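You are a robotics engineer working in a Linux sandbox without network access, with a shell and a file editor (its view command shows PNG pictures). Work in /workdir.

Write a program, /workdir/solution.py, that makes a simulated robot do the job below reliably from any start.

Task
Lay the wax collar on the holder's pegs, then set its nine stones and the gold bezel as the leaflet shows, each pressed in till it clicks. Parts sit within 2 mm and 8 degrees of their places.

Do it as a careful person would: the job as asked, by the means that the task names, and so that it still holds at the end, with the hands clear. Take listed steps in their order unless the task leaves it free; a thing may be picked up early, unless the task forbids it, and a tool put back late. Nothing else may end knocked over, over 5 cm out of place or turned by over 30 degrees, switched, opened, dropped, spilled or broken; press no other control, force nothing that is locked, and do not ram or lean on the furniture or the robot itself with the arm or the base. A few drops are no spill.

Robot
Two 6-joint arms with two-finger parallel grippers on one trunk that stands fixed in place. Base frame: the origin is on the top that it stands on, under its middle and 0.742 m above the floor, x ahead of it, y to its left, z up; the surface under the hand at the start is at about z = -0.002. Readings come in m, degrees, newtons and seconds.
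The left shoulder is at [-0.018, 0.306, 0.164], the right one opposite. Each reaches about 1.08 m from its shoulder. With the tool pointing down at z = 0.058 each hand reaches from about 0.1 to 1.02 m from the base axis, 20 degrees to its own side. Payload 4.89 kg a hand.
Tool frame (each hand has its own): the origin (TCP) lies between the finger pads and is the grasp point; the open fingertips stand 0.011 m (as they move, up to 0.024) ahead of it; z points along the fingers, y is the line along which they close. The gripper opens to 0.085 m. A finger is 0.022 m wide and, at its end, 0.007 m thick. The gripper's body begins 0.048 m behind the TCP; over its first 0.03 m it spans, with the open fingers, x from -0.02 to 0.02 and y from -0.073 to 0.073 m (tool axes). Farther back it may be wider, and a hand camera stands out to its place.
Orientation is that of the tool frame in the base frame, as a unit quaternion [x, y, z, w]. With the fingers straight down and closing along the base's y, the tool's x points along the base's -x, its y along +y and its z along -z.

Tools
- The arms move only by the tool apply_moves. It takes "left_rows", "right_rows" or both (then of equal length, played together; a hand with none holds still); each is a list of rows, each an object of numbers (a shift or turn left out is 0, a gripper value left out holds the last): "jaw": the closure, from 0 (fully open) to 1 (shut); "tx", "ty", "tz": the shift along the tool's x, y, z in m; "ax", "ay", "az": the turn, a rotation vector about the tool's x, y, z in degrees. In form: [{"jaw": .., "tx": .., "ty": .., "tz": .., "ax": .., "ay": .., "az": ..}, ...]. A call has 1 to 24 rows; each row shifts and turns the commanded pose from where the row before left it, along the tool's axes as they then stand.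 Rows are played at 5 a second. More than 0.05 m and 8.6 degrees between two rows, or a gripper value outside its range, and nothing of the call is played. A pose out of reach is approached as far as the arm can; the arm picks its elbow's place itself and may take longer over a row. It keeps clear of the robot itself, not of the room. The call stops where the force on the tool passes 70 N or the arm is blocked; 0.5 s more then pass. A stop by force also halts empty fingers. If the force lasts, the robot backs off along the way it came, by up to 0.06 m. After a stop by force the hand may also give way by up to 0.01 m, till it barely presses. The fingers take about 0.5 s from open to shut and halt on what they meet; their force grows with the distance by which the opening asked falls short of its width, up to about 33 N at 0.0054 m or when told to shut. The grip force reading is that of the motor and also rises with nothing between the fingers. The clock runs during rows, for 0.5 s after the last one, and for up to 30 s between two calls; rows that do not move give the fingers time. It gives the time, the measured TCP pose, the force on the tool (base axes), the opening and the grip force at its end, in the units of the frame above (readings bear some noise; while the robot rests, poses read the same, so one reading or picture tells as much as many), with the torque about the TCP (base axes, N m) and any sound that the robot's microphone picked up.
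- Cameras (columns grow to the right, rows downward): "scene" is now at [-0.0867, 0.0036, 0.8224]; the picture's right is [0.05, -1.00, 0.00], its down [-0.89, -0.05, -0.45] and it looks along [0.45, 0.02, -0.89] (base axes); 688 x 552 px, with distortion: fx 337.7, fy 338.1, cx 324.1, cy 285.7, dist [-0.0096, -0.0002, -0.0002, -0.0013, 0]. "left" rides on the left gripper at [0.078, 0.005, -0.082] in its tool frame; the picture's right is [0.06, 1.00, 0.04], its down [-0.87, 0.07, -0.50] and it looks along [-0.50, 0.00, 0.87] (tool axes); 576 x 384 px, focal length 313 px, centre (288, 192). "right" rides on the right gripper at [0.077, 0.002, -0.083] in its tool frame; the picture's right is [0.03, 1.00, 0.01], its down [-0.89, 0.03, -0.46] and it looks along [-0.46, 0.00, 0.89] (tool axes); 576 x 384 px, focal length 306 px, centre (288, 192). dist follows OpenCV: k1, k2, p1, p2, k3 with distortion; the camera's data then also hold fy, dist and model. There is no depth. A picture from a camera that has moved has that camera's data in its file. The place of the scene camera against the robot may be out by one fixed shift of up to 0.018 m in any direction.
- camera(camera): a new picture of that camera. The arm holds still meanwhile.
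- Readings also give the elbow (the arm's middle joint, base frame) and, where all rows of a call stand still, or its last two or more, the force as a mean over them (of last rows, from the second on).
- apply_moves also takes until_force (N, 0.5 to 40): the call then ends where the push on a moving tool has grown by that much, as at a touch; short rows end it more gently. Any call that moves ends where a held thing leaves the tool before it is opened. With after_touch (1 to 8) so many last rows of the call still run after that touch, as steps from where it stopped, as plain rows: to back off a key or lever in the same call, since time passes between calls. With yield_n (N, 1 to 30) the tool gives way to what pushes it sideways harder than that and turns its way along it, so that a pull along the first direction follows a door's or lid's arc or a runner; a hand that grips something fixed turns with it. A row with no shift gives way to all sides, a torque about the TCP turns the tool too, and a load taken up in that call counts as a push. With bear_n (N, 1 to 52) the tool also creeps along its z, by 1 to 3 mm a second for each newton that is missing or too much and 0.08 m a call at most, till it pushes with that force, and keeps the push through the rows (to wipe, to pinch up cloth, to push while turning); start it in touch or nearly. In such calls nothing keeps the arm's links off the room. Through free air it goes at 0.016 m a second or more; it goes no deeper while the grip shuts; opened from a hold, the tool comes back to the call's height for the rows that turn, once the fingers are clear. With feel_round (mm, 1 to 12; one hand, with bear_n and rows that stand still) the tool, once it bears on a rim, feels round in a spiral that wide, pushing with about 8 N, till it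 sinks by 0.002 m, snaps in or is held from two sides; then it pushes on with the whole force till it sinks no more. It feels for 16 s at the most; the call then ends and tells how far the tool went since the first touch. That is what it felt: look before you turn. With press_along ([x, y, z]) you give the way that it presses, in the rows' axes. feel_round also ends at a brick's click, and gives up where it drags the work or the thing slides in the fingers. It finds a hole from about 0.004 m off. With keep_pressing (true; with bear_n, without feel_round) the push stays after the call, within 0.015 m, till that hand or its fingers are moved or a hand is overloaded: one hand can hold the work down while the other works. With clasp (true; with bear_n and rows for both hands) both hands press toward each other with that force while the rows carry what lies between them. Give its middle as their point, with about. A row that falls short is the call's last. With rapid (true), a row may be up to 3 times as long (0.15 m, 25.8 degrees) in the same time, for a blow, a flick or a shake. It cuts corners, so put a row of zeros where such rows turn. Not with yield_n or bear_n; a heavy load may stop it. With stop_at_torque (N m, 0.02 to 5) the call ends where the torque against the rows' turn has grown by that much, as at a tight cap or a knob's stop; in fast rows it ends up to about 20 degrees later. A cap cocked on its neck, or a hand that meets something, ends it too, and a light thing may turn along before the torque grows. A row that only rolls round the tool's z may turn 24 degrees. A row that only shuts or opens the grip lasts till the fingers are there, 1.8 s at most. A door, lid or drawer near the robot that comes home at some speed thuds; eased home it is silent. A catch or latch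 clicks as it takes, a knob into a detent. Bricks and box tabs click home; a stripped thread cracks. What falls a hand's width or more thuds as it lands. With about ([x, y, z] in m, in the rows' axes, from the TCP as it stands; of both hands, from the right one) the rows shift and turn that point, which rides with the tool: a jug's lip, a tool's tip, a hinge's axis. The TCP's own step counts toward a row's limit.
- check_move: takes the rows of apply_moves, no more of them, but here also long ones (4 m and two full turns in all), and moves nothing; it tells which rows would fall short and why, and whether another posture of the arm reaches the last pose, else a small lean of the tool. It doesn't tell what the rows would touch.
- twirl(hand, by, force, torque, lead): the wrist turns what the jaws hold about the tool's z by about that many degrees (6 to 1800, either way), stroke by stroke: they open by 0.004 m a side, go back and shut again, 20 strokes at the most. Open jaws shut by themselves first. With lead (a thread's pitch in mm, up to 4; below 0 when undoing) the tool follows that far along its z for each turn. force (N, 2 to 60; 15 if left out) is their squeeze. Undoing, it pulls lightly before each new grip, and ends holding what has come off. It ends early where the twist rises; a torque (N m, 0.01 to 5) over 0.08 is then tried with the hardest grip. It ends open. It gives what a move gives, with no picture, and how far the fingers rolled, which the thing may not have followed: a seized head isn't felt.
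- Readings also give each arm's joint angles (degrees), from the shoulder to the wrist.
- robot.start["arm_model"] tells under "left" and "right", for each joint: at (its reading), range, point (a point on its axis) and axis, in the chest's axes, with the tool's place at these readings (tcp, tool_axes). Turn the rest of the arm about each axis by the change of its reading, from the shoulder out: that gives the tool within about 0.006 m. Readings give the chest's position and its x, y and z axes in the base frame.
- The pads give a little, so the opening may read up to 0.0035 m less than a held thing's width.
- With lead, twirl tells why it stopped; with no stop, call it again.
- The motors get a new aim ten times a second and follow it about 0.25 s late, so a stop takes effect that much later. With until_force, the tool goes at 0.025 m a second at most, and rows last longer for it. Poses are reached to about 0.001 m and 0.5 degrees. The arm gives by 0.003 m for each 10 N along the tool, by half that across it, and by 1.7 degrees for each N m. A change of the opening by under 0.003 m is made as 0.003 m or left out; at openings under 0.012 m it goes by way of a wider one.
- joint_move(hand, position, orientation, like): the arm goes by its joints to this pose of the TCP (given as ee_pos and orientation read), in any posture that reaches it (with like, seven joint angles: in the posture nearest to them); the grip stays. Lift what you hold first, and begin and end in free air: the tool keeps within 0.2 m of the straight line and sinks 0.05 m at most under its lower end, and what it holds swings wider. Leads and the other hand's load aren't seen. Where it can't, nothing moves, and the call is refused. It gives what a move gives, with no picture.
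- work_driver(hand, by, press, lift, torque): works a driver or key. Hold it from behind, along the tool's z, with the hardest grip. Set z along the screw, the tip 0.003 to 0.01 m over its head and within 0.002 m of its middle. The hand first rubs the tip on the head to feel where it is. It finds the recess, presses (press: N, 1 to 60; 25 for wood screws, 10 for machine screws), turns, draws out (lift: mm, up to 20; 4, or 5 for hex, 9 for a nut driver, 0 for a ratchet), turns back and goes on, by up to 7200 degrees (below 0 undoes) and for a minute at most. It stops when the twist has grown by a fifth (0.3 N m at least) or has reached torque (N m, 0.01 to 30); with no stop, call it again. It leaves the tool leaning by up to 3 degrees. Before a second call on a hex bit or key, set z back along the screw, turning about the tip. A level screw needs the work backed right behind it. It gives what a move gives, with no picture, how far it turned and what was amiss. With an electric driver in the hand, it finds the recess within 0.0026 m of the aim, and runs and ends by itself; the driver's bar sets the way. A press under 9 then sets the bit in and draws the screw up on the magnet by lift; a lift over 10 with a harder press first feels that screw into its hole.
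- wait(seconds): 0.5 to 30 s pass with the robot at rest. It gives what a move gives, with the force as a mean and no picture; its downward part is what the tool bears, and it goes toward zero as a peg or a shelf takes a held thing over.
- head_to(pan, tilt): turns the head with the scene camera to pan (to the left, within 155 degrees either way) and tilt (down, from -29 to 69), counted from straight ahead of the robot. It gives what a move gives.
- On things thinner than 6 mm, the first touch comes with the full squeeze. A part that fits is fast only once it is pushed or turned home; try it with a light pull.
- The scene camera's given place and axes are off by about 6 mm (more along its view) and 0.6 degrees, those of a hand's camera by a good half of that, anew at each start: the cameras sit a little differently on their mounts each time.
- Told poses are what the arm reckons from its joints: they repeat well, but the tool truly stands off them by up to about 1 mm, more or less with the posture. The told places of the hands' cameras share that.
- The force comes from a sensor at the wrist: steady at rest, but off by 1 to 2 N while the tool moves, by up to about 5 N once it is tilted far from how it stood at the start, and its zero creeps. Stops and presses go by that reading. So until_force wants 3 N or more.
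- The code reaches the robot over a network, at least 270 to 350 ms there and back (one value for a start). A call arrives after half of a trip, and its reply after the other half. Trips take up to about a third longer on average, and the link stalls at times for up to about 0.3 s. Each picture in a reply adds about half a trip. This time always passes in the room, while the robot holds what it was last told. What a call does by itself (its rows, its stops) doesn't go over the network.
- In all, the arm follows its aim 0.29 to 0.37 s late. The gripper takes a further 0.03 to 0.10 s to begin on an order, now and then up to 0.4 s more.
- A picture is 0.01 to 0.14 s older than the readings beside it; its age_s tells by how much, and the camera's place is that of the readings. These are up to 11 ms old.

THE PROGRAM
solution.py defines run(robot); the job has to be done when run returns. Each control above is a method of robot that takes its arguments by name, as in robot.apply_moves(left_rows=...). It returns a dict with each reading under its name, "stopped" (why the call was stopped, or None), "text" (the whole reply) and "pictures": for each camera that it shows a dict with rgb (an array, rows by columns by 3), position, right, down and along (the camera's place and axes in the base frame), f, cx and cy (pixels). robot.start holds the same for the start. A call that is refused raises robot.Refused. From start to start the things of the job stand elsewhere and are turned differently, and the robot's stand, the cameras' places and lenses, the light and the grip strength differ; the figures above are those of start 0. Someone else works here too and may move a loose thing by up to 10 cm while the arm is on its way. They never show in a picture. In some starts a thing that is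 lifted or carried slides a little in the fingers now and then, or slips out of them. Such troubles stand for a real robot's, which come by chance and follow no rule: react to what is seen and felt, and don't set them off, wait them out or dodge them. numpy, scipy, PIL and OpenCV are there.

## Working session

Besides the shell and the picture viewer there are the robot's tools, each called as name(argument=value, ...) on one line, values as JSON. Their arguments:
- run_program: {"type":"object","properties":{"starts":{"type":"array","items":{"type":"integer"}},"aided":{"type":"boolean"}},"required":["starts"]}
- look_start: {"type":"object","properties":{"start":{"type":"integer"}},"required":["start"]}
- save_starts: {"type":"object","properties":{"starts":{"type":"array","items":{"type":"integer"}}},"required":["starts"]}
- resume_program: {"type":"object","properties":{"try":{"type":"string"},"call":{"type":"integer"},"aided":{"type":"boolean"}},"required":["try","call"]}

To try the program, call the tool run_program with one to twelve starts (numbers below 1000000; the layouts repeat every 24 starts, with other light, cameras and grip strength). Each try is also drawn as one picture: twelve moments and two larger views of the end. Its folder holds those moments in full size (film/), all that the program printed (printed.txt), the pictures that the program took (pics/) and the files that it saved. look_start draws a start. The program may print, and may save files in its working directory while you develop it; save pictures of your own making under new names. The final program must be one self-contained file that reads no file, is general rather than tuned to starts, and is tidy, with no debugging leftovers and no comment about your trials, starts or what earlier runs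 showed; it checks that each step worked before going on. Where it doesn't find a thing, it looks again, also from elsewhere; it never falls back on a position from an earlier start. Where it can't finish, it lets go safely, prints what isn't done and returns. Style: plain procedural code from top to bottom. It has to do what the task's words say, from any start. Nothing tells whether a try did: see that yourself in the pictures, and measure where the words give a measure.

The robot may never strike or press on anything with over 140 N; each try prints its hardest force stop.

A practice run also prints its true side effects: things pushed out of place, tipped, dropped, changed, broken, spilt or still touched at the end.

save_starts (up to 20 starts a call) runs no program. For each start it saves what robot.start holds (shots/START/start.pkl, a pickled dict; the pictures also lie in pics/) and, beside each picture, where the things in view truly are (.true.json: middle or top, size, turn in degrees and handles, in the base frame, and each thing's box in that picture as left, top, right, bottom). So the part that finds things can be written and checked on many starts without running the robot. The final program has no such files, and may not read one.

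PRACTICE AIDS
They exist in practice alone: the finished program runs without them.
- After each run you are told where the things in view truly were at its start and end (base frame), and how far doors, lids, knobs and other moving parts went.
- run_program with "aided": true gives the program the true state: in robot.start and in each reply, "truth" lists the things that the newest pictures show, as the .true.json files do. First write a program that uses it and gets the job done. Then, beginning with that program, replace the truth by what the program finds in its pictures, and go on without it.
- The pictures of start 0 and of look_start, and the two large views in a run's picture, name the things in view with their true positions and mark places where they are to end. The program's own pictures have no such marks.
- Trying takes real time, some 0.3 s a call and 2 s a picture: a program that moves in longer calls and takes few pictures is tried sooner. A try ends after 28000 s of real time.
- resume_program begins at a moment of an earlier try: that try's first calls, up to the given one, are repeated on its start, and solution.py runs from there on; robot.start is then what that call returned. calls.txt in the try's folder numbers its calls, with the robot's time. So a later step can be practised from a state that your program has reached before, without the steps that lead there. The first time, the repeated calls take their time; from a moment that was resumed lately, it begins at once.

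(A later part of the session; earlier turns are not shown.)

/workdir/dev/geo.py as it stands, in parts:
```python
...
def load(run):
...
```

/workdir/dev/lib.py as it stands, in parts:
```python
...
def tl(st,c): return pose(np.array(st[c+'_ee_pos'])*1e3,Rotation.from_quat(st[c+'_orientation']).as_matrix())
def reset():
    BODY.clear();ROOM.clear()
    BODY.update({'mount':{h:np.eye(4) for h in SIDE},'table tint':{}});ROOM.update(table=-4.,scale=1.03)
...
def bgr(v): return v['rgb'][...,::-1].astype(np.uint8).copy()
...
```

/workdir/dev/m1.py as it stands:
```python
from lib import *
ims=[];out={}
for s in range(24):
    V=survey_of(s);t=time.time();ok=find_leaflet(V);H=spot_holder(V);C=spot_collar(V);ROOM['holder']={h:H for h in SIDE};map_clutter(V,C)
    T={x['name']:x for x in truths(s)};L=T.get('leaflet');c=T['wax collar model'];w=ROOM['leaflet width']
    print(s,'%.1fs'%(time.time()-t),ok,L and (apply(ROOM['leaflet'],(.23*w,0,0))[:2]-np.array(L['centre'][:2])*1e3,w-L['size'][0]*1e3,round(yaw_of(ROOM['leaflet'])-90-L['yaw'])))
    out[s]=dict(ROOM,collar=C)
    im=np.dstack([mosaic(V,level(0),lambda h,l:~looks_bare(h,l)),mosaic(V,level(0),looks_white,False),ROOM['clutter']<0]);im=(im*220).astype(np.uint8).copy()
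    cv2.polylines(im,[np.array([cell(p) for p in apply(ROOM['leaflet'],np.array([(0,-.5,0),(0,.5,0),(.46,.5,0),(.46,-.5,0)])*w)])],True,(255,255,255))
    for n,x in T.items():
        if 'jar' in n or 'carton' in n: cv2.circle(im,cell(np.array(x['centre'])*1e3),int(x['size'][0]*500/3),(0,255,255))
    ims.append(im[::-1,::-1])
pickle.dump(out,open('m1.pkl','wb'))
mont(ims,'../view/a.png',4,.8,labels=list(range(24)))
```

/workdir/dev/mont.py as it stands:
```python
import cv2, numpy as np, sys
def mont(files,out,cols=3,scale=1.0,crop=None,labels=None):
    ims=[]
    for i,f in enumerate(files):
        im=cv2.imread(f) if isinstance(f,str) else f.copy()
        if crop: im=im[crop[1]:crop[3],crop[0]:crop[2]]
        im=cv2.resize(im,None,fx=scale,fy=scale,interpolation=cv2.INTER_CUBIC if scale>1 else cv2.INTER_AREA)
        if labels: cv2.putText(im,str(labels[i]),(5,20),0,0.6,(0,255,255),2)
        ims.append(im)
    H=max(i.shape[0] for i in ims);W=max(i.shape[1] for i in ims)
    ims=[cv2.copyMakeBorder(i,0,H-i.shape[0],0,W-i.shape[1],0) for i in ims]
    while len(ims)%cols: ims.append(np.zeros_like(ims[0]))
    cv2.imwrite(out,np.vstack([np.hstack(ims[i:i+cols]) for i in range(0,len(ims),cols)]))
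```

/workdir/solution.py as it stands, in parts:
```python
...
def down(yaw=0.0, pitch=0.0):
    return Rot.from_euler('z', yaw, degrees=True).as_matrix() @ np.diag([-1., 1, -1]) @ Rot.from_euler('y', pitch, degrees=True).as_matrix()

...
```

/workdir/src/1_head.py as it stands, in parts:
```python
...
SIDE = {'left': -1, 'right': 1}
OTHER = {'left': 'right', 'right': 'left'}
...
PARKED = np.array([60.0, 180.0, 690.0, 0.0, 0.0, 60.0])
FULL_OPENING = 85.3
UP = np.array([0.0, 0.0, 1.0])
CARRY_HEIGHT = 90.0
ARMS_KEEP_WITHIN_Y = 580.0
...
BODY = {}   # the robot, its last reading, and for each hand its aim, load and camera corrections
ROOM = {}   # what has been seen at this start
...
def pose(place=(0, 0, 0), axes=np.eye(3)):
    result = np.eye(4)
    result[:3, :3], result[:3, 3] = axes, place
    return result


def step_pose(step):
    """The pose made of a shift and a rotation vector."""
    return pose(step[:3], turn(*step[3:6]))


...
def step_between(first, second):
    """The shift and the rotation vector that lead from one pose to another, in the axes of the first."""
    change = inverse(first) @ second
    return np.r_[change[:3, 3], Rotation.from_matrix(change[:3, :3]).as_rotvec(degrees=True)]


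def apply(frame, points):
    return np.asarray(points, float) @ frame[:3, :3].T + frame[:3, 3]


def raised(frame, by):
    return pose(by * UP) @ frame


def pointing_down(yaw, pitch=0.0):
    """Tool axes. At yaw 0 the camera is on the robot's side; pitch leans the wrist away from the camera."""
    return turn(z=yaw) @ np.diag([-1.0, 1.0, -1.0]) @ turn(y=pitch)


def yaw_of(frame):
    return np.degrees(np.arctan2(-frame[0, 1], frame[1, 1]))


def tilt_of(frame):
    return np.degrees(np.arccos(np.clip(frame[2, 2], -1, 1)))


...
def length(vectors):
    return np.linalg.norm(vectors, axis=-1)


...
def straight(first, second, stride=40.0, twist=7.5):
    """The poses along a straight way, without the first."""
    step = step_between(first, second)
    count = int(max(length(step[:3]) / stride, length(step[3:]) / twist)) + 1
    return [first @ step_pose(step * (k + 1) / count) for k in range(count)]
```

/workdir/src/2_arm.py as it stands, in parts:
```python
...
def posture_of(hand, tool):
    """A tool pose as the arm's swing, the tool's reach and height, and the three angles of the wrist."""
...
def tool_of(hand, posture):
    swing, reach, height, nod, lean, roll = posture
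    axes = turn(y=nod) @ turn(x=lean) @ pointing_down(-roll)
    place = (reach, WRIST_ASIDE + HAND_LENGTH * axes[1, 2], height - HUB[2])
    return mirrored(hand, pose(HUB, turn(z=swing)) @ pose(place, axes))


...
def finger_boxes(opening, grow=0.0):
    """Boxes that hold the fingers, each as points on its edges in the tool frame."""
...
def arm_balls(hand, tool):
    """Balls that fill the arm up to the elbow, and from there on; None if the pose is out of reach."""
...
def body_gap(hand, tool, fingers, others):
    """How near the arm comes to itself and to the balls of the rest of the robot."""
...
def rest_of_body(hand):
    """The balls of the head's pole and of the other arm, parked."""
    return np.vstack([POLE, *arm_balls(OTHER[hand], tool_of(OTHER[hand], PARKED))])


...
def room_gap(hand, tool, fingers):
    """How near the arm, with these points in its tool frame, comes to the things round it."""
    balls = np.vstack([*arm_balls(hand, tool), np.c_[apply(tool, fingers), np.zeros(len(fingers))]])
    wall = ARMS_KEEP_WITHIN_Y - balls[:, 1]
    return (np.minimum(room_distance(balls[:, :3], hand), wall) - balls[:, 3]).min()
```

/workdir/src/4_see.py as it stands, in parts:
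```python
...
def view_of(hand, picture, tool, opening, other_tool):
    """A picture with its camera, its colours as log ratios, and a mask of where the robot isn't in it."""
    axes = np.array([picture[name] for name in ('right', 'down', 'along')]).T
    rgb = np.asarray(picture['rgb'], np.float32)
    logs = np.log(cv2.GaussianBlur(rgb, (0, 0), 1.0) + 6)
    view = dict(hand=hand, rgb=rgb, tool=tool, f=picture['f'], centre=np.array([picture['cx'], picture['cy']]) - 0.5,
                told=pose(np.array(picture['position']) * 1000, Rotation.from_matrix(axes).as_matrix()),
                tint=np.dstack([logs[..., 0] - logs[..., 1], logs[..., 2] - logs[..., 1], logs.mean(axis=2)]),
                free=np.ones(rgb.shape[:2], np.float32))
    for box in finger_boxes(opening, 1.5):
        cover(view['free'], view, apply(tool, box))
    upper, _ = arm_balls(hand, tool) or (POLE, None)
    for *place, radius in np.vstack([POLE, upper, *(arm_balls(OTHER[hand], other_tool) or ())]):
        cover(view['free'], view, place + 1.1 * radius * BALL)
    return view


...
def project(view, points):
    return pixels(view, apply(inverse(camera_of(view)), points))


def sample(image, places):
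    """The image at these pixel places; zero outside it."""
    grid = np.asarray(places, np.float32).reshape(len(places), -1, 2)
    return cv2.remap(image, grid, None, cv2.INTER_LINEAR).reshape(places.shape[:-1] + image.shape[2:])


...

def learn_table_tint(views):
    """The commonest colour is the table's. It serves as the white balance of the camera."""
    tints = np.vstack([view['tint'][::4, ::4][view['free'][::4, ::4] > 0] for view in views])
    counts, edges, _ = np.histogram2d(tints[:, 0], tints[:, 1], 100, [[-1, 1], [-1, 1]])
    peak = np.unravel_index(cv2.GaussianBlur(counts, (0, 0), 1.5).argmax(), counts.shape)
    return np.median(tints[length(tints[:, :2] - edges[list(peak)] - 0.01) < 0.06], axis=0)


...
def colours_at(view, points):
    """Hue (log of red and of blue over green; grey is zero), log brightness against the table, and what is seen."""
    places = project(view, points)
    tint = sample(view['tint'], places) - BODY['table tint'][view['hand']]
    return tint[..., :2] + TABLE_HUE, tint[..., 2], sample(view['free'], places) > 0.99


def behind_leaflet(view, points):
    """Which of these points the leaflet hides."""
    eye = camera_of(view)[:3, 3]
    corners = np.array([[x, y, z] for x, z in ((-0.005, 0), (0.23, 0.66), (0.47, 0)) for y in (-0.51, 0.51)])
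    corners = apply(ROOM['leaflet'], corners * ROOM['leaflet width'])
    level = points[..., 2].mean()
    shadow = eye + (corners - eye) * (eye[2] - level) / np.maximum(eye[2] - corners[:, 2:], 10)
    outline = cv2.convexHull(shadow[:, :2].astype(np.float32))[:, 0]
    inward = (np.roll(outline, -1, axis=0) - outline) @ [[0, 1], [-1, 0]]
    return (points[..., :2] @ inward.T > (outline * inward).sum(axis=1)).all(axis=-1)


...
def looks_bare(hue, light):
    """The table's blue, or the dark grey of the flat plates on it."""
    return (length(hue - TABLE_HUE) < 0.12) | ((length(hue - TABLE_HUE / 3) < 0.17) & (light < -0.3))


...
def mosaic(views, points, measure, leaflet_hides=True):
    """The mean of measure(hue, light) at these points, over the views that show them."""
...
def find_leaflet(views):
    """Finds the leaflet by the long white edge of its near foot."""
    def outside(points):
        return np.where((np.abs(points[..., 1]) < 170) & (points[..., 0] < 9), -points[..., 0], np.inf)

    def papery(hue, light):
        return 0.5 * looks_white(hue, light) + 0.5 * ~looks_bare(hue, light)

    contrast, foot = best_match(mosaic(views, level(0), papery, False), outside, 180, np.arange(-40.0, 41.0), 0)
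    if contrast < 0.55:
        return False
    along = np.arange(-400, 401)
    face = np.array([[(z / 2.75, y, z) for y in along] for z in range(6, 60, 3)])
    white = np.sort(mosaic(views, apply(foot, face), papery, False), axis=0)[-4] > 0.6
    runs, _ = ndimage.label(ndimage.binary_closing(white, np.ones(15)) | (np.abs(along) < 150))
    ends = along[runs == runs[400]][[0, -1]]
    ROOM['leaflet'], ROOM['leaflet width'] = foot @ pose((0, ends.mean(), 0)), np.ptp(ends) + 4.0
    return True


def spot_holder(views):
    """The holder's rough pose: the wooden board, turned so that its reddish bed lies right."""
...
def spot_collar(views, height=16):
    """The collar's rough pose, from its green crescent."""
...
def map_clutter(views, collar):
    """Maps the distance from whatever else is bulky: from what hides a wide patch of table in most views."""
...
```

View /workdir/view/a.png

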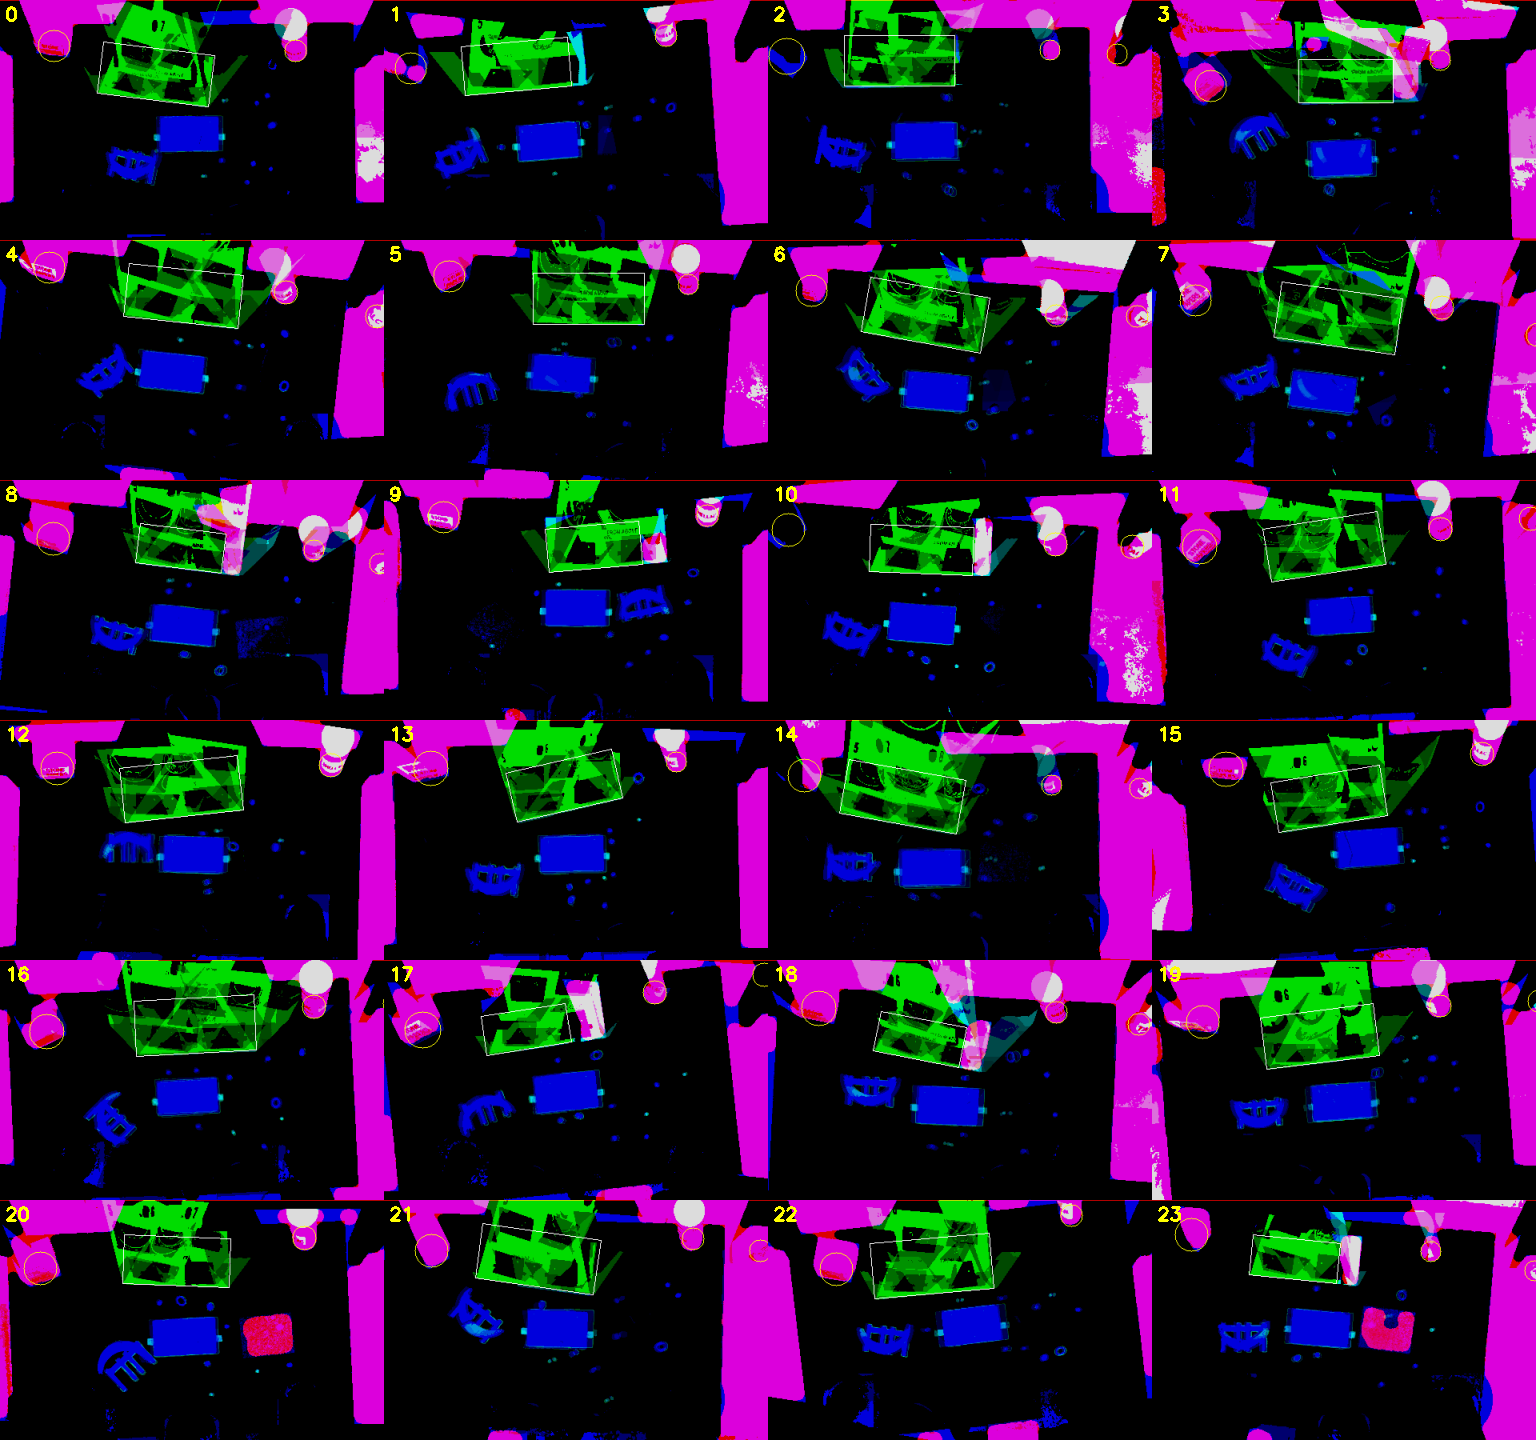

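```bash
cd /workdir/src && python - <<'E'
s=open('4_see.py').read()
s=s.replace('''    """A picture with its camera, its colours as log ratios, and a mask of where the robot isn't in it."""''','''    """A picture with its camera, and a mask of where the robot isn't in it."""''')
s=s.replace("    logs = np.log(cv2.GaussianBlur(rgb, (0, 0), 1.0) + 6)\n","")
s=s.replace("""                tint=np.dstack([logs[..., 0] - logs[..., 1], logs[..., 2] - logs[..., 1], logs.mean(axis=2)]),
                free=""","""                smooth=cv2.GaussianBlur(rgb, (0, 0), 1.0), free=""")
a=s.index('def learn_table_tint');b=s.index('def behind_leaflet')
s=s[:a]+'''def hue_of(rgb):
    """The logs of red and of blue over green; grey is zero."""
    logs = np.log(rgb + 6)
    return logs[..., ::2] - logs[..., 1:2]


TABLE_RGB = np.array([85, 103, 113], np.float32)
TABLE_HUE = hue_of(TABLE_RGB)


def white_balance(views):
    """The gains that turn the commonest colour into the table's."""
    colours = np.vstack([view['smooth'][::4, ::4][view['free'][::4, ::4] > 0] for view in views])
    hues = hue_of(colours)
    counts, edges, _ = np.histogram2d(*hues.T, 100, [[-1, 1], [-1, 1]])
    peak = np.unravel_index(cv2.GaussianBlur(counts, (0, 0), 1.5).argmax(), counts.shape)
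    return TABLE_RGB / np.median(colours[length(hues - edges[list(peak)] - 0.01) < 0.06], axis=0)


def colours_at(view, points):
    """At these points the hue, the log of the brightness against the table's, and whether they are seen."""
    places = project(view, points)
    rgb = sample(view['smooth'], places) * BODY['gains'][view['hand']]
    light = np.log((rgb.mean(axis=-1) + 6) / (TABLE_RGB.mean() + 6))
    return hue_of(rgb), light, sample(view['free'], places) > 0.99


'''+s[b:]
s=s.replace("((length(hue - TABLE_HUE / 3) < 0.17) & (light < -0.3))","((length(hue - TABLE_HUE / 4) < 0.2) & (light < -0.25))")
s=s.replace("""    white = np.sort(mosaic(views, apply(foot, face), papery, False), axis=0)[-4] > 0.6
    runs, _ = ndimage.label(ndimage.binary_closing(white, np.ones(15)) | (np.abs(along) < 150))
""","""    filled = mosaic(views, apply(foot, face), looks_bare, False).mean(axis=0) < 0.45
    runs, _ = ndimage.label(ndimage.binary_closing(filled, np.ones(15)) | (np.abs(along) < 100))
""")
open('4_see.py','w').write(s)
s=open('../dev/lib.py').read()
s=s.replace("'table tint'","'gains'").replace('learn_table_tint','white_balance')
open('../dev/lib.py','w').write(s)
E
cat > 3_move.py <<'E'
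# ---------------------------------------------------------------- moving

def reading(hand, name):
    return BODY['reading'][f'{hand}_{name}']


def tool_now(hand):
    return pose(np.array(reading(hand, 'ee_pos')) * 1000, Rotation.from_quat(reading(hand, 'orientation')).as_matrix())


def opening_now(hand):
    return reading(hand, 'opening') * 1000


def play(hand, rows, **options):
    """Plays rows; tells whether they ran to their end."""
    for first in range(0, len(rows), 24):
        BODY['reading'] = BODY['robot'].apply_moves(**{f'{hand}_rows': rows[first:first + 24]}, **options)
        if BODY['reading']['stopped']:
            return False
    return True


def open_to(hand, opening):
    play(hand, [dict(jaw=float(np.clip(1 - opening / FULL_OPENING, 0, 1))), {}, {}])


def rows_along(path):
    return [dict(zip(('tx', 'ty', 'tz', 'ax', 'ay', 'az'), step_between(*pair).tolist()))
            for pair in zip(path, path[1:])]


def follow(hand, path, **options):
    """Moves the tool through these poses; tells whether it got to the last.

    Rows count from the robot's aim, which isn't told and which the arm meets only roughly.
    So the aim is reckoned along, and drawn toward the measured pose after each move.
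    """
    ended = play(hand, rows_along([BODY['aim'][hand]] + path) + [{}, {}], **options)
    tool = tool_now(hand)
    miss = step_between(tool, path[-1])
    arrived = ended and length(miss[:3]) < 8 and length(miss[3:]) < 2
    limit = np.array([0.3, 0.3, 0.3, 0.22, 0.22, 0.22])
    BODY['aim'][hand] = tool @ step_pose(np.where(np.abs(miss) < 3 * limit, np.clip(0.7 * miss, -limit, limit), 0))
    return arrived


def glide(hand, goal, stride=25.0, **options):
    return follow(hand, straight(BODY['aim'][hand], goal, stride), **options)


def settle(hand, goal):
    """Takes out what a long move has left over."""
    miss = step_between(tool_now(hand), goal)
    return np.abs(miss).max() < 0.7 or glide(hand, goal, 5.0)


def swung(hand, first, second, stride):
    """The poses on the way from one posture to another, without the first."""
    change = np.abs(second - first)
    way = length([np.radians(change[0]) * (max(first[1], second[1]) + 50), change[1], change[2]]) + 4.3 * change[4]
    twist = abs((second - first) @ (1, 0, 0, 0, 0, -1)) + change[0] / 2 + change[3] + change[4]
    count = int(max(way, 5.3 * twist) / stride) + 1
    return [tool_of(hand, posture) for posture in np.linspace(first, second, count + 1)[1:]]


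def gaps_at(hand, tool, fingers, others):
    """The arm's clearance from the robot and from the room."""
    body = body_gap(hand, tool, fingers, others)
    return np.array([body, room_gap(hand, tool, fingers) if body > -np.inf else body])


def routes(hand, goal, stride):
    """Yields clear ways to a pose, the lowest first: straight up, round the arm's base, and straight down."""
    start = BODY['aim'][hand]
    fingers = np.vstack(finger_boxes(opening_now(hand)) + BODY['load'])
    others = np.vstack([POLE, *(arm_balls(OTHER[hand], tool_now(OTHER[hand])) or ())])

    def clear(path):
        least = np.min([gaps_at(hand, path[k], fingers, others) for k in (0, -1)] + [(30, 20)], axis=0) - 2
        return least[0] > 0 and all((gaps_at(hand, tool, fingers, others) > least).all() for tool in path)

    for height in (CARRY_HEIGHT, 180, 350):
        ends = [raised(end, max(0, ROOM['table'] + height - end[2, 3])) for end in (start, goal)]
        rise, sink = straight(start, ends[0], stride), straight(ends[1], goal, stride)
        if not (clear([start] + rise) and clear([ends[1]] + sink)):
            continue
        first, last = (posture_of(hand, end) for end in ends)
        for reach in ((), (420,), (330,), (250,), (520,)):
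            stops = [first] + [np.r_[end[0], r, end[2:]] for r in reach for end in (first, last)] + [last]
            across = [tool for pair in zip(stops, stops[1:]) for tool in swung(hand, *pair, stride)]
            if clear([ends[0]] + across):
                yield rise + across, sink


def in_reach(hand, path):
    """Asks the robot whether it can follow this path."""
    path = [BODY['aim'][hand]] + path
    picked = np.unique(np.linspace(0, len(path) - 1, 25).round().astype(int))
    try:
        reply = BODY['robot'].check_move(**{f'{hand}_rows': rows_along([path[k] for k in picked])})
    except BODY['robot'].Refused:
        return False
    return 'fall short' not in reply['text']


def travel(hand, goal, then=(), stride=40.0):
    """Takes the tool to a pose from which it can go on to those in then; tells whether it got there."""
    for across, sink in routes(hand, goal, stride):
        if in_reach(hand, across + sink + list(then)):
            if len(sink) == 1:
                return follow(hand, across + sink)
            return follow(hand, across) and glide(hand, goal)
    return False


def park(hand):
    goal = tool_of(hand, PARKED)
    for _ in range(3):
        if length(step_between(tool_now(hand), goal)) < 20 or travel(hand, goal):
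            return True
    return False


def fits(hand, tool, opening=0.0, load=(), room=10.0):
    """Whether the arm has room in this pose while the other is parked."""
    fingers = np.vstack(finger_boxes(opening) + list(load))
    return bool((gaps_at(hand, tool, fingers, rest_of_body(hand)) > (BODY_MARGIN, room)).all())


E
sed -i 's/^CARRY_HEIGHT = 90.0/CARRY_HEIGHT = 90.0\nBODY_MARGIN = 22.0/' 1_head.py
cat > ../dev/wrap.py <<'E'

# ======== development wrapper
import pickle as _pickle, traceback as _tb, time as _time
_run = run
class _Proxy:
    def __init__(s, r): s.r = r; s.Refused = r.Refused; s.start = r.start; s.log = [('start', {}, s.strip(r.start))]
    def strip(s, rep):
        rep = dict(rep); rep['pictures'] = {k: {a: b for a, b in p.items() if a != 'rgb'} for k, p in rep.get('pictures', {}).items()}; return rep
    def __getattr__(s, name):
        def call(**kw):
            try: rep = getattr(s.r, name)(**kw)
            except s.Refused as e:
                s.log.append((name, kw, 'refused: %s' % e)); print('REFUSED', name, str(e)[:150]); raise
            s.log.append((name, kw, s.strip(rep))); return rep
        return call
_T = []
def _short(v):
    if isinstance(v, np.ndarray):
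        if v.shape == (4, 4): return '<%.1f %.1f %.1f y%.1f t%.1f>' % (*v[:3, 3], yaw_of(v), min(tilt_of(v), 180 - tilt_of(v)))
        return str(v.round(2).tolist()) if v.size < 14 else '[..]'
    if isinstance(v, dict): return 'view' if 'rgb' in v else '{' + ' '.join('%s:%s' % (k, _short(x)) for k, x in v.items()) + '}'
    if isinstance(v, (list, tuple)): return '(' + ' '.join(map(_short, v)) + ')' if len(v) < 7 else '(%d)' % len(v)
    if isinstance(v, (float, np.floating)): return '%.2f' % v
    return getattr(v, '__name__', str(v))
_depth = [0]
def _trace(name):
    f = globals().get(name)
    if f is None: return
    def g(*a, **k):
        i = len(_T); rb = BODY.get('robot')
        _T.append('%4d %s%s(%s)' % (len(rb.log) if rb else 0, ' ' * _depth[0], name, ' '.join([_short(x) for x in a] + ['%s=%s' % (q, _short(x)) for q, x in k.items()]))); _depth[0] += 1
        try: r = f(*a, **k)
        finally: _depth[0] -= 1
        _T[i] += ' -> ' + _short(r)
        if a and isinstance(a[0], str) and a[0] in SIDE and name in _MOVES:
            h = a[0]; R = BODY['reading']
            _T[i] += ' | %s F%s op%.1f g%.1f %s %s' % (_short(tool_now(h)), R[h + '_ft_force'], opening_now(h), R[h + '_gripper_force'], R.get('heard') or '', (R['stopped'] or '')[27:75])
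        return r
    globals()[name] = g
_MOVES = ('travel', 'glide', 'open_to', 'feel_for_seat', 'press')
for _n in _MOVES + TRACED: _trace(_n)
def run(robot):
    p = _Proxy(robot); t = _time.process_time()
    try: _run(p)
    except Exception: print(_tb.format_exc()[-900:])
    _pickle.dump(p.log, open('log.pkl', 'wb')); open('trace.txt', 'w').write('\n'.join(_T) + '\n')
    _pickle.dump(({k: v for k, v in ROOM.items()}, {k: v for k, v in BODY.items() if k != 'robot'}), open('state.pkl', 'wb'))
    print('calls', len(p.log), 'pictures', sum(l[0] == 'camera' for l in p.log), 'snaps', sum(isinstance(l[2], dict) and 'snap' in str(l[2].get('heard')) for l in p.log), 'clock', BODY['reading']['clock'], 'cpu %.0f' % (_time.process_time() - t))
E
cat > ../dev/build.py <<'E'
import glob,sys
src=''.join(open(f).read() for f in sorted(glob.glob('/workdir/src/[0-9]_*.py'))).rstrip()+'\n'
args=sys.argv[1:]
if 'final' not in args:
    for a in args: src+=open(a).read()
    src+='\nTRACED=%r\n'%(tuple(open('/workdir/dev/traced.txt').read().split()),)+open('/workdir/dev/wrap.py').read()
compile(src,'solution.py','exec');open('/workdir/solution.py','w').write(src);print(len(src.split('\n')),'lines')
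E
cat > ../dev/x1.py <<'E'
SURVEY = ((340, 150, 260, 5), (280, 150, 250, 38), (340, 400, 250, 35), (420, 420, 340, 8))
def take_view(hand):
    picture = BODY['robot'].camera(camera=hand)['pictures'][hand]
    return view_of(hand, picture, tool_now(hand), opening_now(hand), tool_now(OTHER[hand]))
def looking_at(hand, point, distance, yaw, pitch):
    axes = pointing_down(yaw, pitch)
    return pose(point - axes @ apply(BODY['camera'][hand], (0, -0.15 * distance, distance)), axes)
def run(robot):
    BODY.update(robot=robot, reading=robot.start, load=[], gains={}, camera={}, mount={h: np.eye(4) for h in SIDE})
    BODY['aim'] = {h: tool_now(h) for h in SIDE}
    ROOM.update({'table': -4.0, 'scale': 1.03, 'leaflet': pose((380, 0, 0)), 'leaflet width': 2000.0})
    for h in SIDE:
        glide(h, raised(tool_now(h), 100)); open_to(h, 0)
    views = []
    for h in ('right','left'):
        park(OTHER[h])
        for x, y, z, p in SURVEY[::-SIDE[h]]:
            if travel(h, pose((x, -SIDE[h] * y, z), pointing_down(0, p))): views.append(take_view(h))
        BODY['gains'][h] = white_balance([v for v in views if v['hand'] == h])
    print(len(views), find_leaflet(views))
    H = spot_holder(views); ROOM['holder'] = {h: H for h in SIDE}; C = spot_collar(views); map_clutter(views, C)
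    for h in ('left','right'):
        park(OTHER[h])
        for yaw, pitch, d in ((-80, 35, 200), (-80, -5, 190), (0, -12, 190), (0, 42, 190), (80, -5, 190), (80, 35, 200)):
            for more in (0,40,80):
                T = looking_at(h, apply(H, (0, -55, 0)), d+more, yaw_of(H) + 90 + yaw, pitch)
                if fits(h, T) and travel(h, T):
                    take_view(h); break
            else: print('no', h, yaw, pitch)
    rng = np.random.default_rng(int(abs(H[0,3])*100)); out = []
    for h in ('right','left'):
        park(OTHER[h]); travel(h, pose((280, 0, 200), pointing_down(0)))
        f = np.vstack(finger_boxes(0)); o = rest_of_body(h); n = 0
        while n < 12:
            T = pose((rng.uniform(0, 330), rng.uniform(-480, 480), 28), pointing_down(rng.uniform(-180, 180), rng.choice([0, 0, -25, 25])))
            if not -15 < body_gap(h, T, f, o) < 45: continue
            U = raised(T, 60); path = swung(h, posture_of(h, BODY['aim'][h]), posture_of(h, U), 40) + straight(U, T)
            g = [body_gap(h, t, f, o) for t in path]
            if min(g) < -15: continue
            out.append((h, path, min(g), in_reach(h, path), robot.log[-1][2])); n += 1
    import pickle; pickle.dump(out, open('reach.pkl', 'wb'))
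E
cd ../dev && echo "park find_leaflet spot_holder spot_collar" > traced.txt && python build.py x1.py && python m1.py | sed 's/np.float64//g;s/array//g' | cut -c1-60 | paste - -
```

```text
688 lines
0 2.6s True (([ 3.39, -4.41]), (3.0), 0)	1 2.8s True (([ 5.38, -1.97]), (11.0), 0)
2 2.6s True (([ 4.35, -7.5 ]), (15.0), -2)	3 2.5s True (([4.65, 2.5 ]), (4.0), -1)
4 2.7s True (([2.32, 5.31]), (13.0), 1)	5 2.7s True None
6 2.7s True (([ 6.26, -0.43]), (13.0), -1)	7 2.6s True (([-0.67,  2.82]), (7.0), -2)
8 2.7s True (([ 3.11, -1.9 ]), (4.0), 0)	9 2.6s True (([1.77, 2.18]), (7.0), 0)
10 2.6s True (([2.1 , 5.87]), (5.0), 0)	11 2.8s True (([ 6.11, -2.3 ]), (7.0), 1)
12 2.5s True (([ 3.88, -1.44]), (4.0), 0)	13 2.8s True (([2.8 , 1.77]), (9.0), 0)
14 2.8s True (([ 1.14, -2.17]), (8.0), 0)	15 2.6s True (([ 4.35, -0.96]), (11.0), 0)
16 2.6s True (([3.21, 1.36]), (8.0), 1)	17 2.6s True (([7.06, 0.52]), (5.0), 0)
18 2.7s True (([ 0.21, -0.27]), (1.0), 0)	19 2.6s True (([4.53, 1.62]), (1.0), 0)
20 2.7s True (([-2.82, -2.21]), (1.0), 0)	21 2.6s True (([ 6.21, -2.76]), (5.0), 0)
22 2.6s True (([2.82, 0.98]), (-1.0), -1)	23 2.5s True (([ 3.49, -1.27]), (9.0), 0)
```

run_program(starts=[3], aided=true)

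```text
start 3: the program ran to its end; ended at 0 s after 1 calls; force stops 0; side effects: none; picture: runs/020_start3/film.png
truly, at the start (base frame, m): wax collar model middle [0.321, 0.326, 0.016], turned 110.0 degrees; large oval stone middle [0.351, 0.044, 0.005], turned 155.0 degrees; square stone middle [0.321, -0.126, 0.004], turned -178.0 degrees; square stone middle [0.31, -0.273, 0.011], turned 92.0 degrees; small oval stone middle [0.359, -0.123, 0.004], turned 11.0 degrees; round stone middle [0.246, -0.189, 0.011], turned -161.0 degrees; round stone middle [0.366, -0.298, 0.004], turned 145.0 degrees; small round stone middle [0.304, -0.056, 0.004], turned 98.0 degrees; small round stone middle [0.013, -0.25, 0.004], turned -10.0 degrees; beaded bezel middle [0.103, 0.049, 0.003], turned 80.0 degrees; shellac jar middle [0.583, -0.364, 0.046], turned -148.0 degrees; leaflet middle [0.523, -0.061, 0.142], turned -89.0 degrees; talc jar middle [0.576, -0.766, 0.046], turned -68.0 degrees; model rest middle [0.303, 0.302, 0.006], turned -58.0 degrees
truly, at the end (base frame, m): wax collar model middle [0.321, 0.326, 0.016], turned 110.0 degrees; large oval stone middle [0.351, 0.044, 0.005], turned 155.0 degrees; square stone middle [0.321, -0.126, 0.004], turned -178.0 degrees; square stone middle [0.31, -0.273, 0.011], turned 92.0 degrees; small oval stone middle [0.359, -0.123, 0.004], turned 11.0 degrees; round stone middle [0.246, -0.189, 0.011], turned -161.0 degrees; round stone middle [0.366, -0.298, 0.004], turned 145.0 degrees; small round stone middle [0.304, -0.056, 0.004], turned 98.0 degrees; small round stone middle [0.013, -0.25, 0.004], turned -10.0 degrees; beaded bezel middle [0.103, 0.049, 0.003], turned 80.0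 degrees; shellac jar middle [0.583, -0.364, 0.046], turned -148.0 degrees; leaflet middle [0.523, -0.061, 0.142], turned -89.0 degrees; talc jar middle [0.576, -0.766, 0.046], turned -68.0 degrees; model rest middle [0.303, 0.302, 0.006], turned -58.0 degrees
REFUSED apply_moves -20.0 is not a number from -1.5 to 1.5
   try: r = f(*a, **k)
             ~^^^^^^^^^
  File "solution.py", line 304, in glide
    return follow(hand, straight(BODY['aim'][hand], goal, stride), **options)
  File "solution.py", line 294, in follow
    ended = play(hand, rows_along([BODY['aim'][hand]] + path) + [{}, {}], **options)
  File "solution.py", line 273, in play
    BODY['reading'] = BODY['robot'].apply_moves(**{f'{hand}_rows': rows[first:first + 24]}, **options)
                      ~~~~~~~~~~~~~~~~~~~~~~~~~^^^^^^^^^^^^^^^^^^^^^^^^^^^^^^^^^^^^^^^^^^^^^^^^^^^^^^^
  File "solution.py", line 650, in call
    try: rep = getattr(s.r, name)(**kw)
               ~~~~~~~~~~~~~~~~~~^^^^^^
           ~~~~~~~~~~~~^^
Refused: -20.0 is not a number from -1.5 to 1.5

calls 2 pictures 0 snaps 0 clock 0.0 cpu 0
```

```bash
cd /workdir/src && python - <<'E'
s=open('3_move.py').read()
s=s.replace("""    return [dict(zip(('tx', 'ty', 'tz', 'ax', 'ay', 'az'), step_between(*pair).tolist()))
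            for pair in zip(path, path[1:])]""","""    steps = [step_between(*pair) / (1000, 1000, 1000, 1, 1, 1) for pair in zip(path, path[1:])]
    return [dict(zip(('tx', 'ty', 'tz', 'ax', 'ay', 'az'), step.tolist())) for step in steps]""")
open('3_move.py','w').write(s)
E
cd ../dev && python build.py x1.py
```

```text
688 lines
```

run_program(starts=[3,15,20,2], aided=true)

```text
start 3: the program ran to its end; ended at 51 s after 32 calls; force stops 0; side effects: none; picture: runs/021_start3/film.png
truly, at the start (base frame, m): wax collar model middle [0.321, 0.326, 0.016], turned 110.0 degrees; large oval stone middle [0.351, 0.044, 0.005], turned 155.0 degrees; square stone middle [0.321, -0.126, 0.004], turned -178.0 degrees; square stone middle [0.31, -0.273, 0.011], turned 92.0 degrees; small oval stone middle [0.359, -0.123, 0.004], turned 11.0 degrees; round stone middle [0.246, -0.189, 0.011], turned -161.0 degrees; round stone middle [0.366, -0.298, 0.004], turned 145.0 degrees; small round stone middle [0.304, -0.056, 0.004], turned 98.0 degrees; small round stone middle [0.013, -0.25, 0.004], turned -10.0 degrees; beaded bezel middle [0.103, 0.049, 0.003], turned 80.0 degrees; shellac jar middle [0.583, -0.364, 0.046], turned -148.0 degrees; leaflet middle [0.523, -0.061, 0.142], turned -89.0 degrees; talc jar middle [0.576, -0.766, 0.046], turned -68.0 degrees; model rest middle [0.303, 0.302, 0.006], turned -58.0 degrees
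truly, at the end (base frame, m): wax collar model middle [0.321, 0.326, 0.016], turned 110.0 degrees; large oval stone middle [0.351, 0.044, 0.005], turned 155.0 degrees; square stone middle [0.321, -0.126, 0.004], turned -178.0 degrees; square stone middle [0.31, -0.273, 0.011], turned 92.0 degrees; small oval stone middle [0.217, -0.418, 0.004], turned -48.0 degrees; small oval stone middle [0.359, -0.123, 0.004], turned 11.0 degrees; round stone middle [0.246, -0.189, 0.011], turned -161.0 degrees; round stone middle [0.366, -0.298, 0.004], turned 145.0 degrees; small round stone middle [0.304, -0.056, 0.004], turned 98.0 degrees; small round stone middle [0.013, -0.25, 0.004], turned -10.0 degrees; beaded bezel middle [0.103, 0.049, 0.003], turned 80.0 degrees; stone paper carton middle [0.485, 0.497, 0.036], turned -50.0 degrees; model rest middle [0.303, 0.302, 0.006], turned -58.0 degrees
8 True
Traceback (most recent call last):
  File "solution.py", line 683, in run
    try: _run(p)
         ~~~~^^^
  File "solution.py", line 622, in run
    T = looking_at(h, apply(H, (0, -55, 0)), d+more, yaw_of(H) + 90 + yaw, pitch)
  File "solution.py", line 603, in looking_at
    return pose(point - axes @ apply(BODY['camera'][hand], (0, -0.15 * distance, distance)), axes)
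                                     ~~~~~~~~~~~~~~^^^^^^
KeyError: 'left'

calls 33 pictures 8 snaps 0 clock 50.9 cpu 3

start 15: the program ran to its end; ended at 57 s after 35 calls; force stops 0; side effects: none; picture: runs/021_start15/film.png
truly, at the start (base frame, m): square stone middle [0.359, -0.372, 0.011], turned 35.0 degrees; square stone middle [0.458, -0.241, 0.005], turned 126.0 degrees; small oval stone middle [0.335, -0.235, 0.006], turned -74.0 degrees; small oval stone middle [0.464, -0.3, 0.011], turned -100.0 degrees; round stone middle [0.339, -0.536, 0.005], turned 36.0 degrees; round stone middle [0.403, -0.366, 0.011], turned 113.0 degrees; small round stone middle [0.331, -0.376, 0.011], turned -180.0 degrees; small round stone middle [0.281, -0.258, 0.005], turned -106.0 degrees; beaded bezel middle [0.48, -0.505, 0.004], turned 87.0 degrees; leaflet middle [0.508, 0.056, 0.127], turned -81.0 degrees; shellac jar middle [0.682, -0.52, 0.053], turned -139.0 degrees; talc jar middle [0.694, -0.792, 0.053], turned -60.0 degrees; stone sorting board middle [0.401, -0.367, 0.003], turned -92.0 degrees; rubber pad middle [0.445, -0.916, 0.016], turned -92.0 degrees
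truly, at the end (base frame, m): wax collar model middle [0.188, 0.187, 0.017], turned -119.0 degrees; large oval stone middle [0.111, -0.168, 0.006], turned 82.0 degrees; square stone middle [0.359, -0.372, 0.011], turned 35.0 degrees; square stone middle [0.458, -0.241, 0.005], turned 126.0 degrees; small oval stone middle [0.335, -0.235, 0.006], turned -74.0 degrees; small oval stone middle [0.464, -0.3, 0.011], turned -100.0 degrees; round stone middle [0.339, -0.536, 0.005], turned 36.0 degrees; round stone middle [0.403, -0.366, 0.011], turned 113.0 degrees; small round stone middle [0.331, -0.376, 0.011], turned -180.0 degrees; small round stone middle [0.281, -0.258, 0.005], turned -106.0 degrees; beaded bezel middle [0.48, -0.505, 0.004], turned 87.0 degrees; stone paper carton middle [0.625, 0.44, 0.034], turned -94.0 degrees
7 True
Traceback (most recent call last):
  File "solution.py", line 683, in run
    try: _run(p)
         ~~~~^^^
  File "solution.py", line 622, in run
    T = looking_at(h, apply(H, (0, -55, 0)), d+more, yaw_of(H) + 90 + yaw, pitch)
  File "solution.py", line 603, in looking_at
    return pose(point - axes @ apply(BODY['camera'][hand], (0, -0.15 * distance, distance)), axes)
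                                     ~~~~~~~~~~~~~~^^^^^^
KeyError: 'left'

calls 36 pictures 7 snaps 0 clock 56.5 cpu 3

start 20: the program ran to its end; ended at 53 s after 32 calls; force stops 0; side effects: none; picture: runs/021_start20/film.png
truly, at the start (base frame, m): large oval stone middle [0.41, -0.068, -0.004], turned -88.0 degrees; square stone middle [0.196, -0.059, -0.004], turned 24.0 degrees; square stone middle [0.332, -0.33, 0.002], turned 37.0 degrees; small oval stone middle [0.425, 0.122, -0.004], turned 64.0 degrees; small oval stone middle [0.192, -0.367, -0.004], turned -153.0 degrees; round stone middle [0.369, -0.305, 0.002], turned -55.0 degrees; round stone middle [0.336, -0.132, -0.004], turned 175.0 degrees; beaded bezel middle [0.432, 0.041, -0.006], turned 134.0 degrees; leaflet middle [0.581, 0.058, 0.116], turned -92.0 degrees; shellac jar middle [0.667, -0.424, 0.037], turned -142.0 degrees; stone sorting board middle [0.303, -0.283, -0.007], turned -84.0 degrees; stone paper carton middle [0.551, 0.568, 0.026], turned -69.0 degrees
truly, at the end (base frame, m): wax collar model middle [0.229, 0.268, 0.002], turned 106.0 degrees; large oval stone middle [0.41, -0.068, -0.004], turned -88.0 degrees; square stone middle [0.196, -0.059, -0.004], turned 24.0 degrees; square stone middle [0.332, -0.33, 0.002], turned 37.0 degrees; small oval stone middle [0.425, 0.122, -0.004], turned 64.0 degrees; small oval stone middle [0.192, -0.367, -0.004], turned -153.0 degrees; round stone middle [0.369, -0.305, 0.002], turned -55.0 degrees; round stone middle [0.336, -0.132, -0.004], turned 175.0 degrees; small round stone middle [0.082, -0.076, -0.004], turned 50.0 degrees; beaded bezel middle [0.432, 0.041, -0.006], turned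 134.0 degrees; stone paper carton middle [0.551, 0.568, 0.026], turned -69.0 degrees
8 True
Traceback (most recent call last):
  File "solution.py", line 683, in run
    try: _run(p)
         ~~~~^^^
  File "solution.py", line 622, in run
    T = looking_at(h, apply(H, (0, -55, 0)), d+more, yaw_of(H) + 90 + yaw, pitch)
  File "solution.py", line 603, in looking_at
    return pose(point - axes @ apply(BODY['camera'][hand], (0, -0.15 * distance, distance)), axes)
                                     ~~~~~~~~~~~~~~^^^^^^
KeyError: 'left'

calls 33 pictures 8 snaps 0 clock 52.9 cpu 3

start 2: the program ran to its end; ended at 58 s after 32 calls; force stops 0; side effects: none; picture: runs/021_start2/film.png
truly, at the start (base frame, m): wax collar model middle [0.255, 0.443, 0.016], turned -120.0 degrees; large oval stone middle [0.443, 0.055, 0.005], turned 143.0 degrees; square stone middle [0.16, 0.199, 0.004], turned 8.0 degrees; square stone middle [0.1, -0.252, 0.004], turned -35.0 degrees; small oval stone middle [0.173, -0.007, 0.004], turned 6.0 degrees; small oval stone middle [0.173, -0.139, 0.004], turned 109.0 degrees; round stone middle [0.332, -0.011, 0.004], turned 166.0 degrees; round stone middle [0.267, -0.254, 0.004], turned 88.0 degrees; small round stone middle [0.416, -0.161, 0.004], turned -95.0 degrees; small round stone middle [0.317, -0.061, 0.01], turned 40.0 degrees; beaded bezel middle [0.109, 0.048, 0.003], turned 120.0 degrees; leaflet middle [0.584, 0.214, 0.135], turned -88.0 degrees; stone paper carton middle [0.598, 0.648, 0.034], turned -128.0 degrees; model rest middle [0.246, 0.443, 0.006], turned -102.0 degrees; shellac jar middle [0.622, -0.339, 0.047], turned -152.0 degrees; stone sorting board middle [0.312, -0.139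, 0.002], turned -97.0 degrees
truly, at the end (base frame, m): wax collar model middle [0.255, 0.443, 0.016], turned -120.0 degrees; large oval stone middle [0.443, 0.055, 0.005], turned 143.0 degrees; square stone middle [0.16, 0.199, 0.004], turned 8.0 degrees; square stone middle [0.1, -0.252, 0.004], turned -35.0 degrees; small oval stone middle [0.173, -0.007, 0.004], turned 6.0 degrees; small oval stone middle [0.173, -0.139, 0.004], turned 109.0 degrees; round stone middle [0.332, -0.011, 0.004], turned 166.0 degrees; round stone middle [0.267, -0.254, 0.004], turned 88.0 degrees; small round stone middle [0.416, -0.161, 0.004], turned -95.0 degrees; small round stone middle [0.317, -0.061, 0.01], turned 40.0 degrees; beaded bezel middle [0.109, 0.048, 0.003], turned 120.0 degrees; leaflet middle [0.584, 0.214, 0.135], turned -88.0 degrees; model rest middle [0.246, 0.443, 0.006], turned -102.0 degrees; stone paper carton middle [0.598, 0.648, 0.034], turned -128.0 degrees
8 True
Traceback (most recent call last):
  File "solution.py", line 683, in run
    try: _run(p)
         ~~~~^^^
  File "solution.py", line 622, in run
    T = looking_at(h, apply(H, (0, -55, 0)), d+more, yaw_of(H) + 90 + yaw, pitch)
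  File "solution.py", line 603, in looking_at
    return pose(point - axes @ apply(BODY['camera'][hand], (0, -0.15 * distance, distance)), axes)
                                     ~~~~~~~~~~~~~~^^^^^^
KeyError: 'left'

calls 33 pictures 8 snaps 0 clock 57.4 cpu 3
```

```bash
cd /workdir && cut -c1-190 runs/021_start15/trace.txt && cat >> dev/lib.py <<'E'
def runlog(run):
    """the logged calls of a run, with their pictures put back"""
    d=glob.glob(f'/workdir/runs/{run}')[0];L=pickle.load(open(d+'/log.pkl','rb'))
    files=sorted((f for f in glob.glob(d+'/pics/*.png') if not os.path.basename(f).startswith('000')),key=lambda f:int(os.path.basename(f).split('_')[0]))
    for l,f in zip([l for l in L if l[0]=='camera'],files):
        assert l[1]['camera'] in f
        l[2]['pictures'][l[1]['camera']]['rgb']=cv2.imread(f)[...,::-1].copy()
    return L
def runviews(run,state=True):
    reset();L=runlog(run);V=[];st=L[0][2]
    if state:
        r,b=pickle.load(open(glob.glob(f'/workdir/runs/{run}')[0]+'/state.pkl','rb'));ROOM.update(r);BODY.update(b)
    for i,(n,kw,r) in enumerate(L):
        if n=='apply_moves' and isinstance(r,dict): st=r
        if n=='camera':
            c=kw['camera'];v=view_of(c,r['pictures'][c],tl(st,c),st[c+'_opening']*1e3,tl(st,OTHER[c]));v['n']=i;v['truth']=r.get('truth');V.append(v)
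    return V
E
cd dev && python -c "
from lib import *
V=runviews('021_start2')
mont([bgr(v)*np.where(cv2.morphologyEx(v['free'],cv2.MORPH_GRADIENT,np.ones((2,2)))[...,None]>0,0,1).astype(np.uint8)+(cv2.morphologyEx(v['free'],cv2.MORPH_GRADIENT,np.ones((2,2)))[...,None]*[0,0,255]).astype(np.uint8) for v in V],'../view/a.png',3,.8)
for l in runlog('021_start15'):
    if l[0]=='check_move' and 'short' in l[2]['text']: print(l[2]['text'][:300])
"
```

```text
   1 glide(left <466.6 -85.6 379.2 y-0.0 t0.1>) -> True | <466.2 -85.5 379.3 y-0.0 t0.1> F[-0.8, 0.5, -0.7] op85.2 g0.1  
   2 open_to(left 0) -> None | <466.3 -85.5 379.1 y-0.0 t0.1> F[-0.3, 0.6, -0.5] op0.0 g77.9  
   3 glide(right <539.8 -590.2 401.4 y-0.0 t0.0>) -> True | <539.7 -590.1 401.9 y-0.0 t0.0> F[0.1, 0.3, 0.1] op85.2 g0.1  
   4 open_to(right 0) -> None | <539.7 -590.2 401.6 y-0.0 t0.1> F[0.3, 0.3, 0.3] op0.0 g77.6  
   5 park(left) -> False
   5  travel(left <34.0 197.1 690.0 y0.0 t0.0>) -> False | <108.8 101.8 623.0 y-0.0 t0.1> F[-0.4, 0.7, -1.0] op0.0 g77.6  d): the arm was blocked (forearm on something ou
   7  travel(left <34.0 197.1 690.0 y0.0 t0.0>) -> False | <81.4 123.4 647.4 y0.1 t0.4> F[-0.6, 0.2, 0.1] op0.0 g77.6  ): the arm was blocked (forearm on something out
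   9  travel(left <34.0 197.1 690.0 y0.0 t0.0>) -> False | <48.5 162.4 678.1 y0.1 t0.4> F[-0.7, 0.2, -0.2] op0.0 g77.4  ): the arm was blocked (forearm on something out
  11 travel(right <420.0 -420.0 340.0 y-0.0 t8.0>) -> True | <419.6 -420.1 339.9 y-0.1 t7.9> F[0.4, 0.0, 0.0] op0.0 g77.7  
  14 travel(right <340.0 -400.0 250.0 y-0.0 t35.0>) -> True | <339.6 -399.7 250.5 y0.0 t35.2> F[1.1, 0.2, 0.2] op0.0 g77.4  
  17 travel(right <280.0 -150.0 250.0 y-0.0 t38.0>) -> True | <280.2 -150.2 251.3 y-0.3 t38.0> F[0.7, 0.3, -0.5] op0.0 g77.4  
  20 travel(right <340.0 -150.0 260.0 y-0.0 t5.0>) -> True | <339.8 -150.0 259.8 y0.1 t5.0> F[-0.2, 0.6, 0.1] op0.0 g77.0  
  23 park(right) -> True
  23  travel(right <34.0 -197.1 690.0 y-0.0 t0.0>) -> True | <34.0 -197.8 689.6 y0.1 t0.0> F[0.2, 0.0, 0.3] op0.0 g76.6  
  25 travel(left <340.0 150.0 260.0 y-0.0 t5.0>) -> False | <188.3 72.7 522.1 y0.1 t2.4> F[-0.3, 0.8, -0.3] op0.0 g77.4  d): the arm was blocked; the commanded pose is n
  27 travel(left <280.0 150.0 250.0 y-0.0 t38.0>) -> True | <279.5 150.1 250.1 y0.1 t38.1> F[-0.3, 0.2, 0.5] op0.0 g77.1  
  30 travel(left <340.0 400.0 250.0 y-0.0 t35.0>) -> True | <339.4 399.4 249.8 y0.0 t35.2> F[-0.2, 0.5, 0.8] op0.0 g77.7  
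  33 travel(left <420.0 420.0 340.0 y-0.0 t8.0>) -> True | <419.9 420.3 340.2 y0.2 t8.0> F[-0.2, 0.0, 0.5] op0.0 g77.3  
  36 find_leaflet((7)) -> True
  36 spot_holder((7)) -> <384.9 -87.1 23.3 y-87.0 t0.0>
  36 spot_collar((7)) -> <236.5 160.3 12.0 y-117.0 t0.0>
  36 park(right) -> True
```

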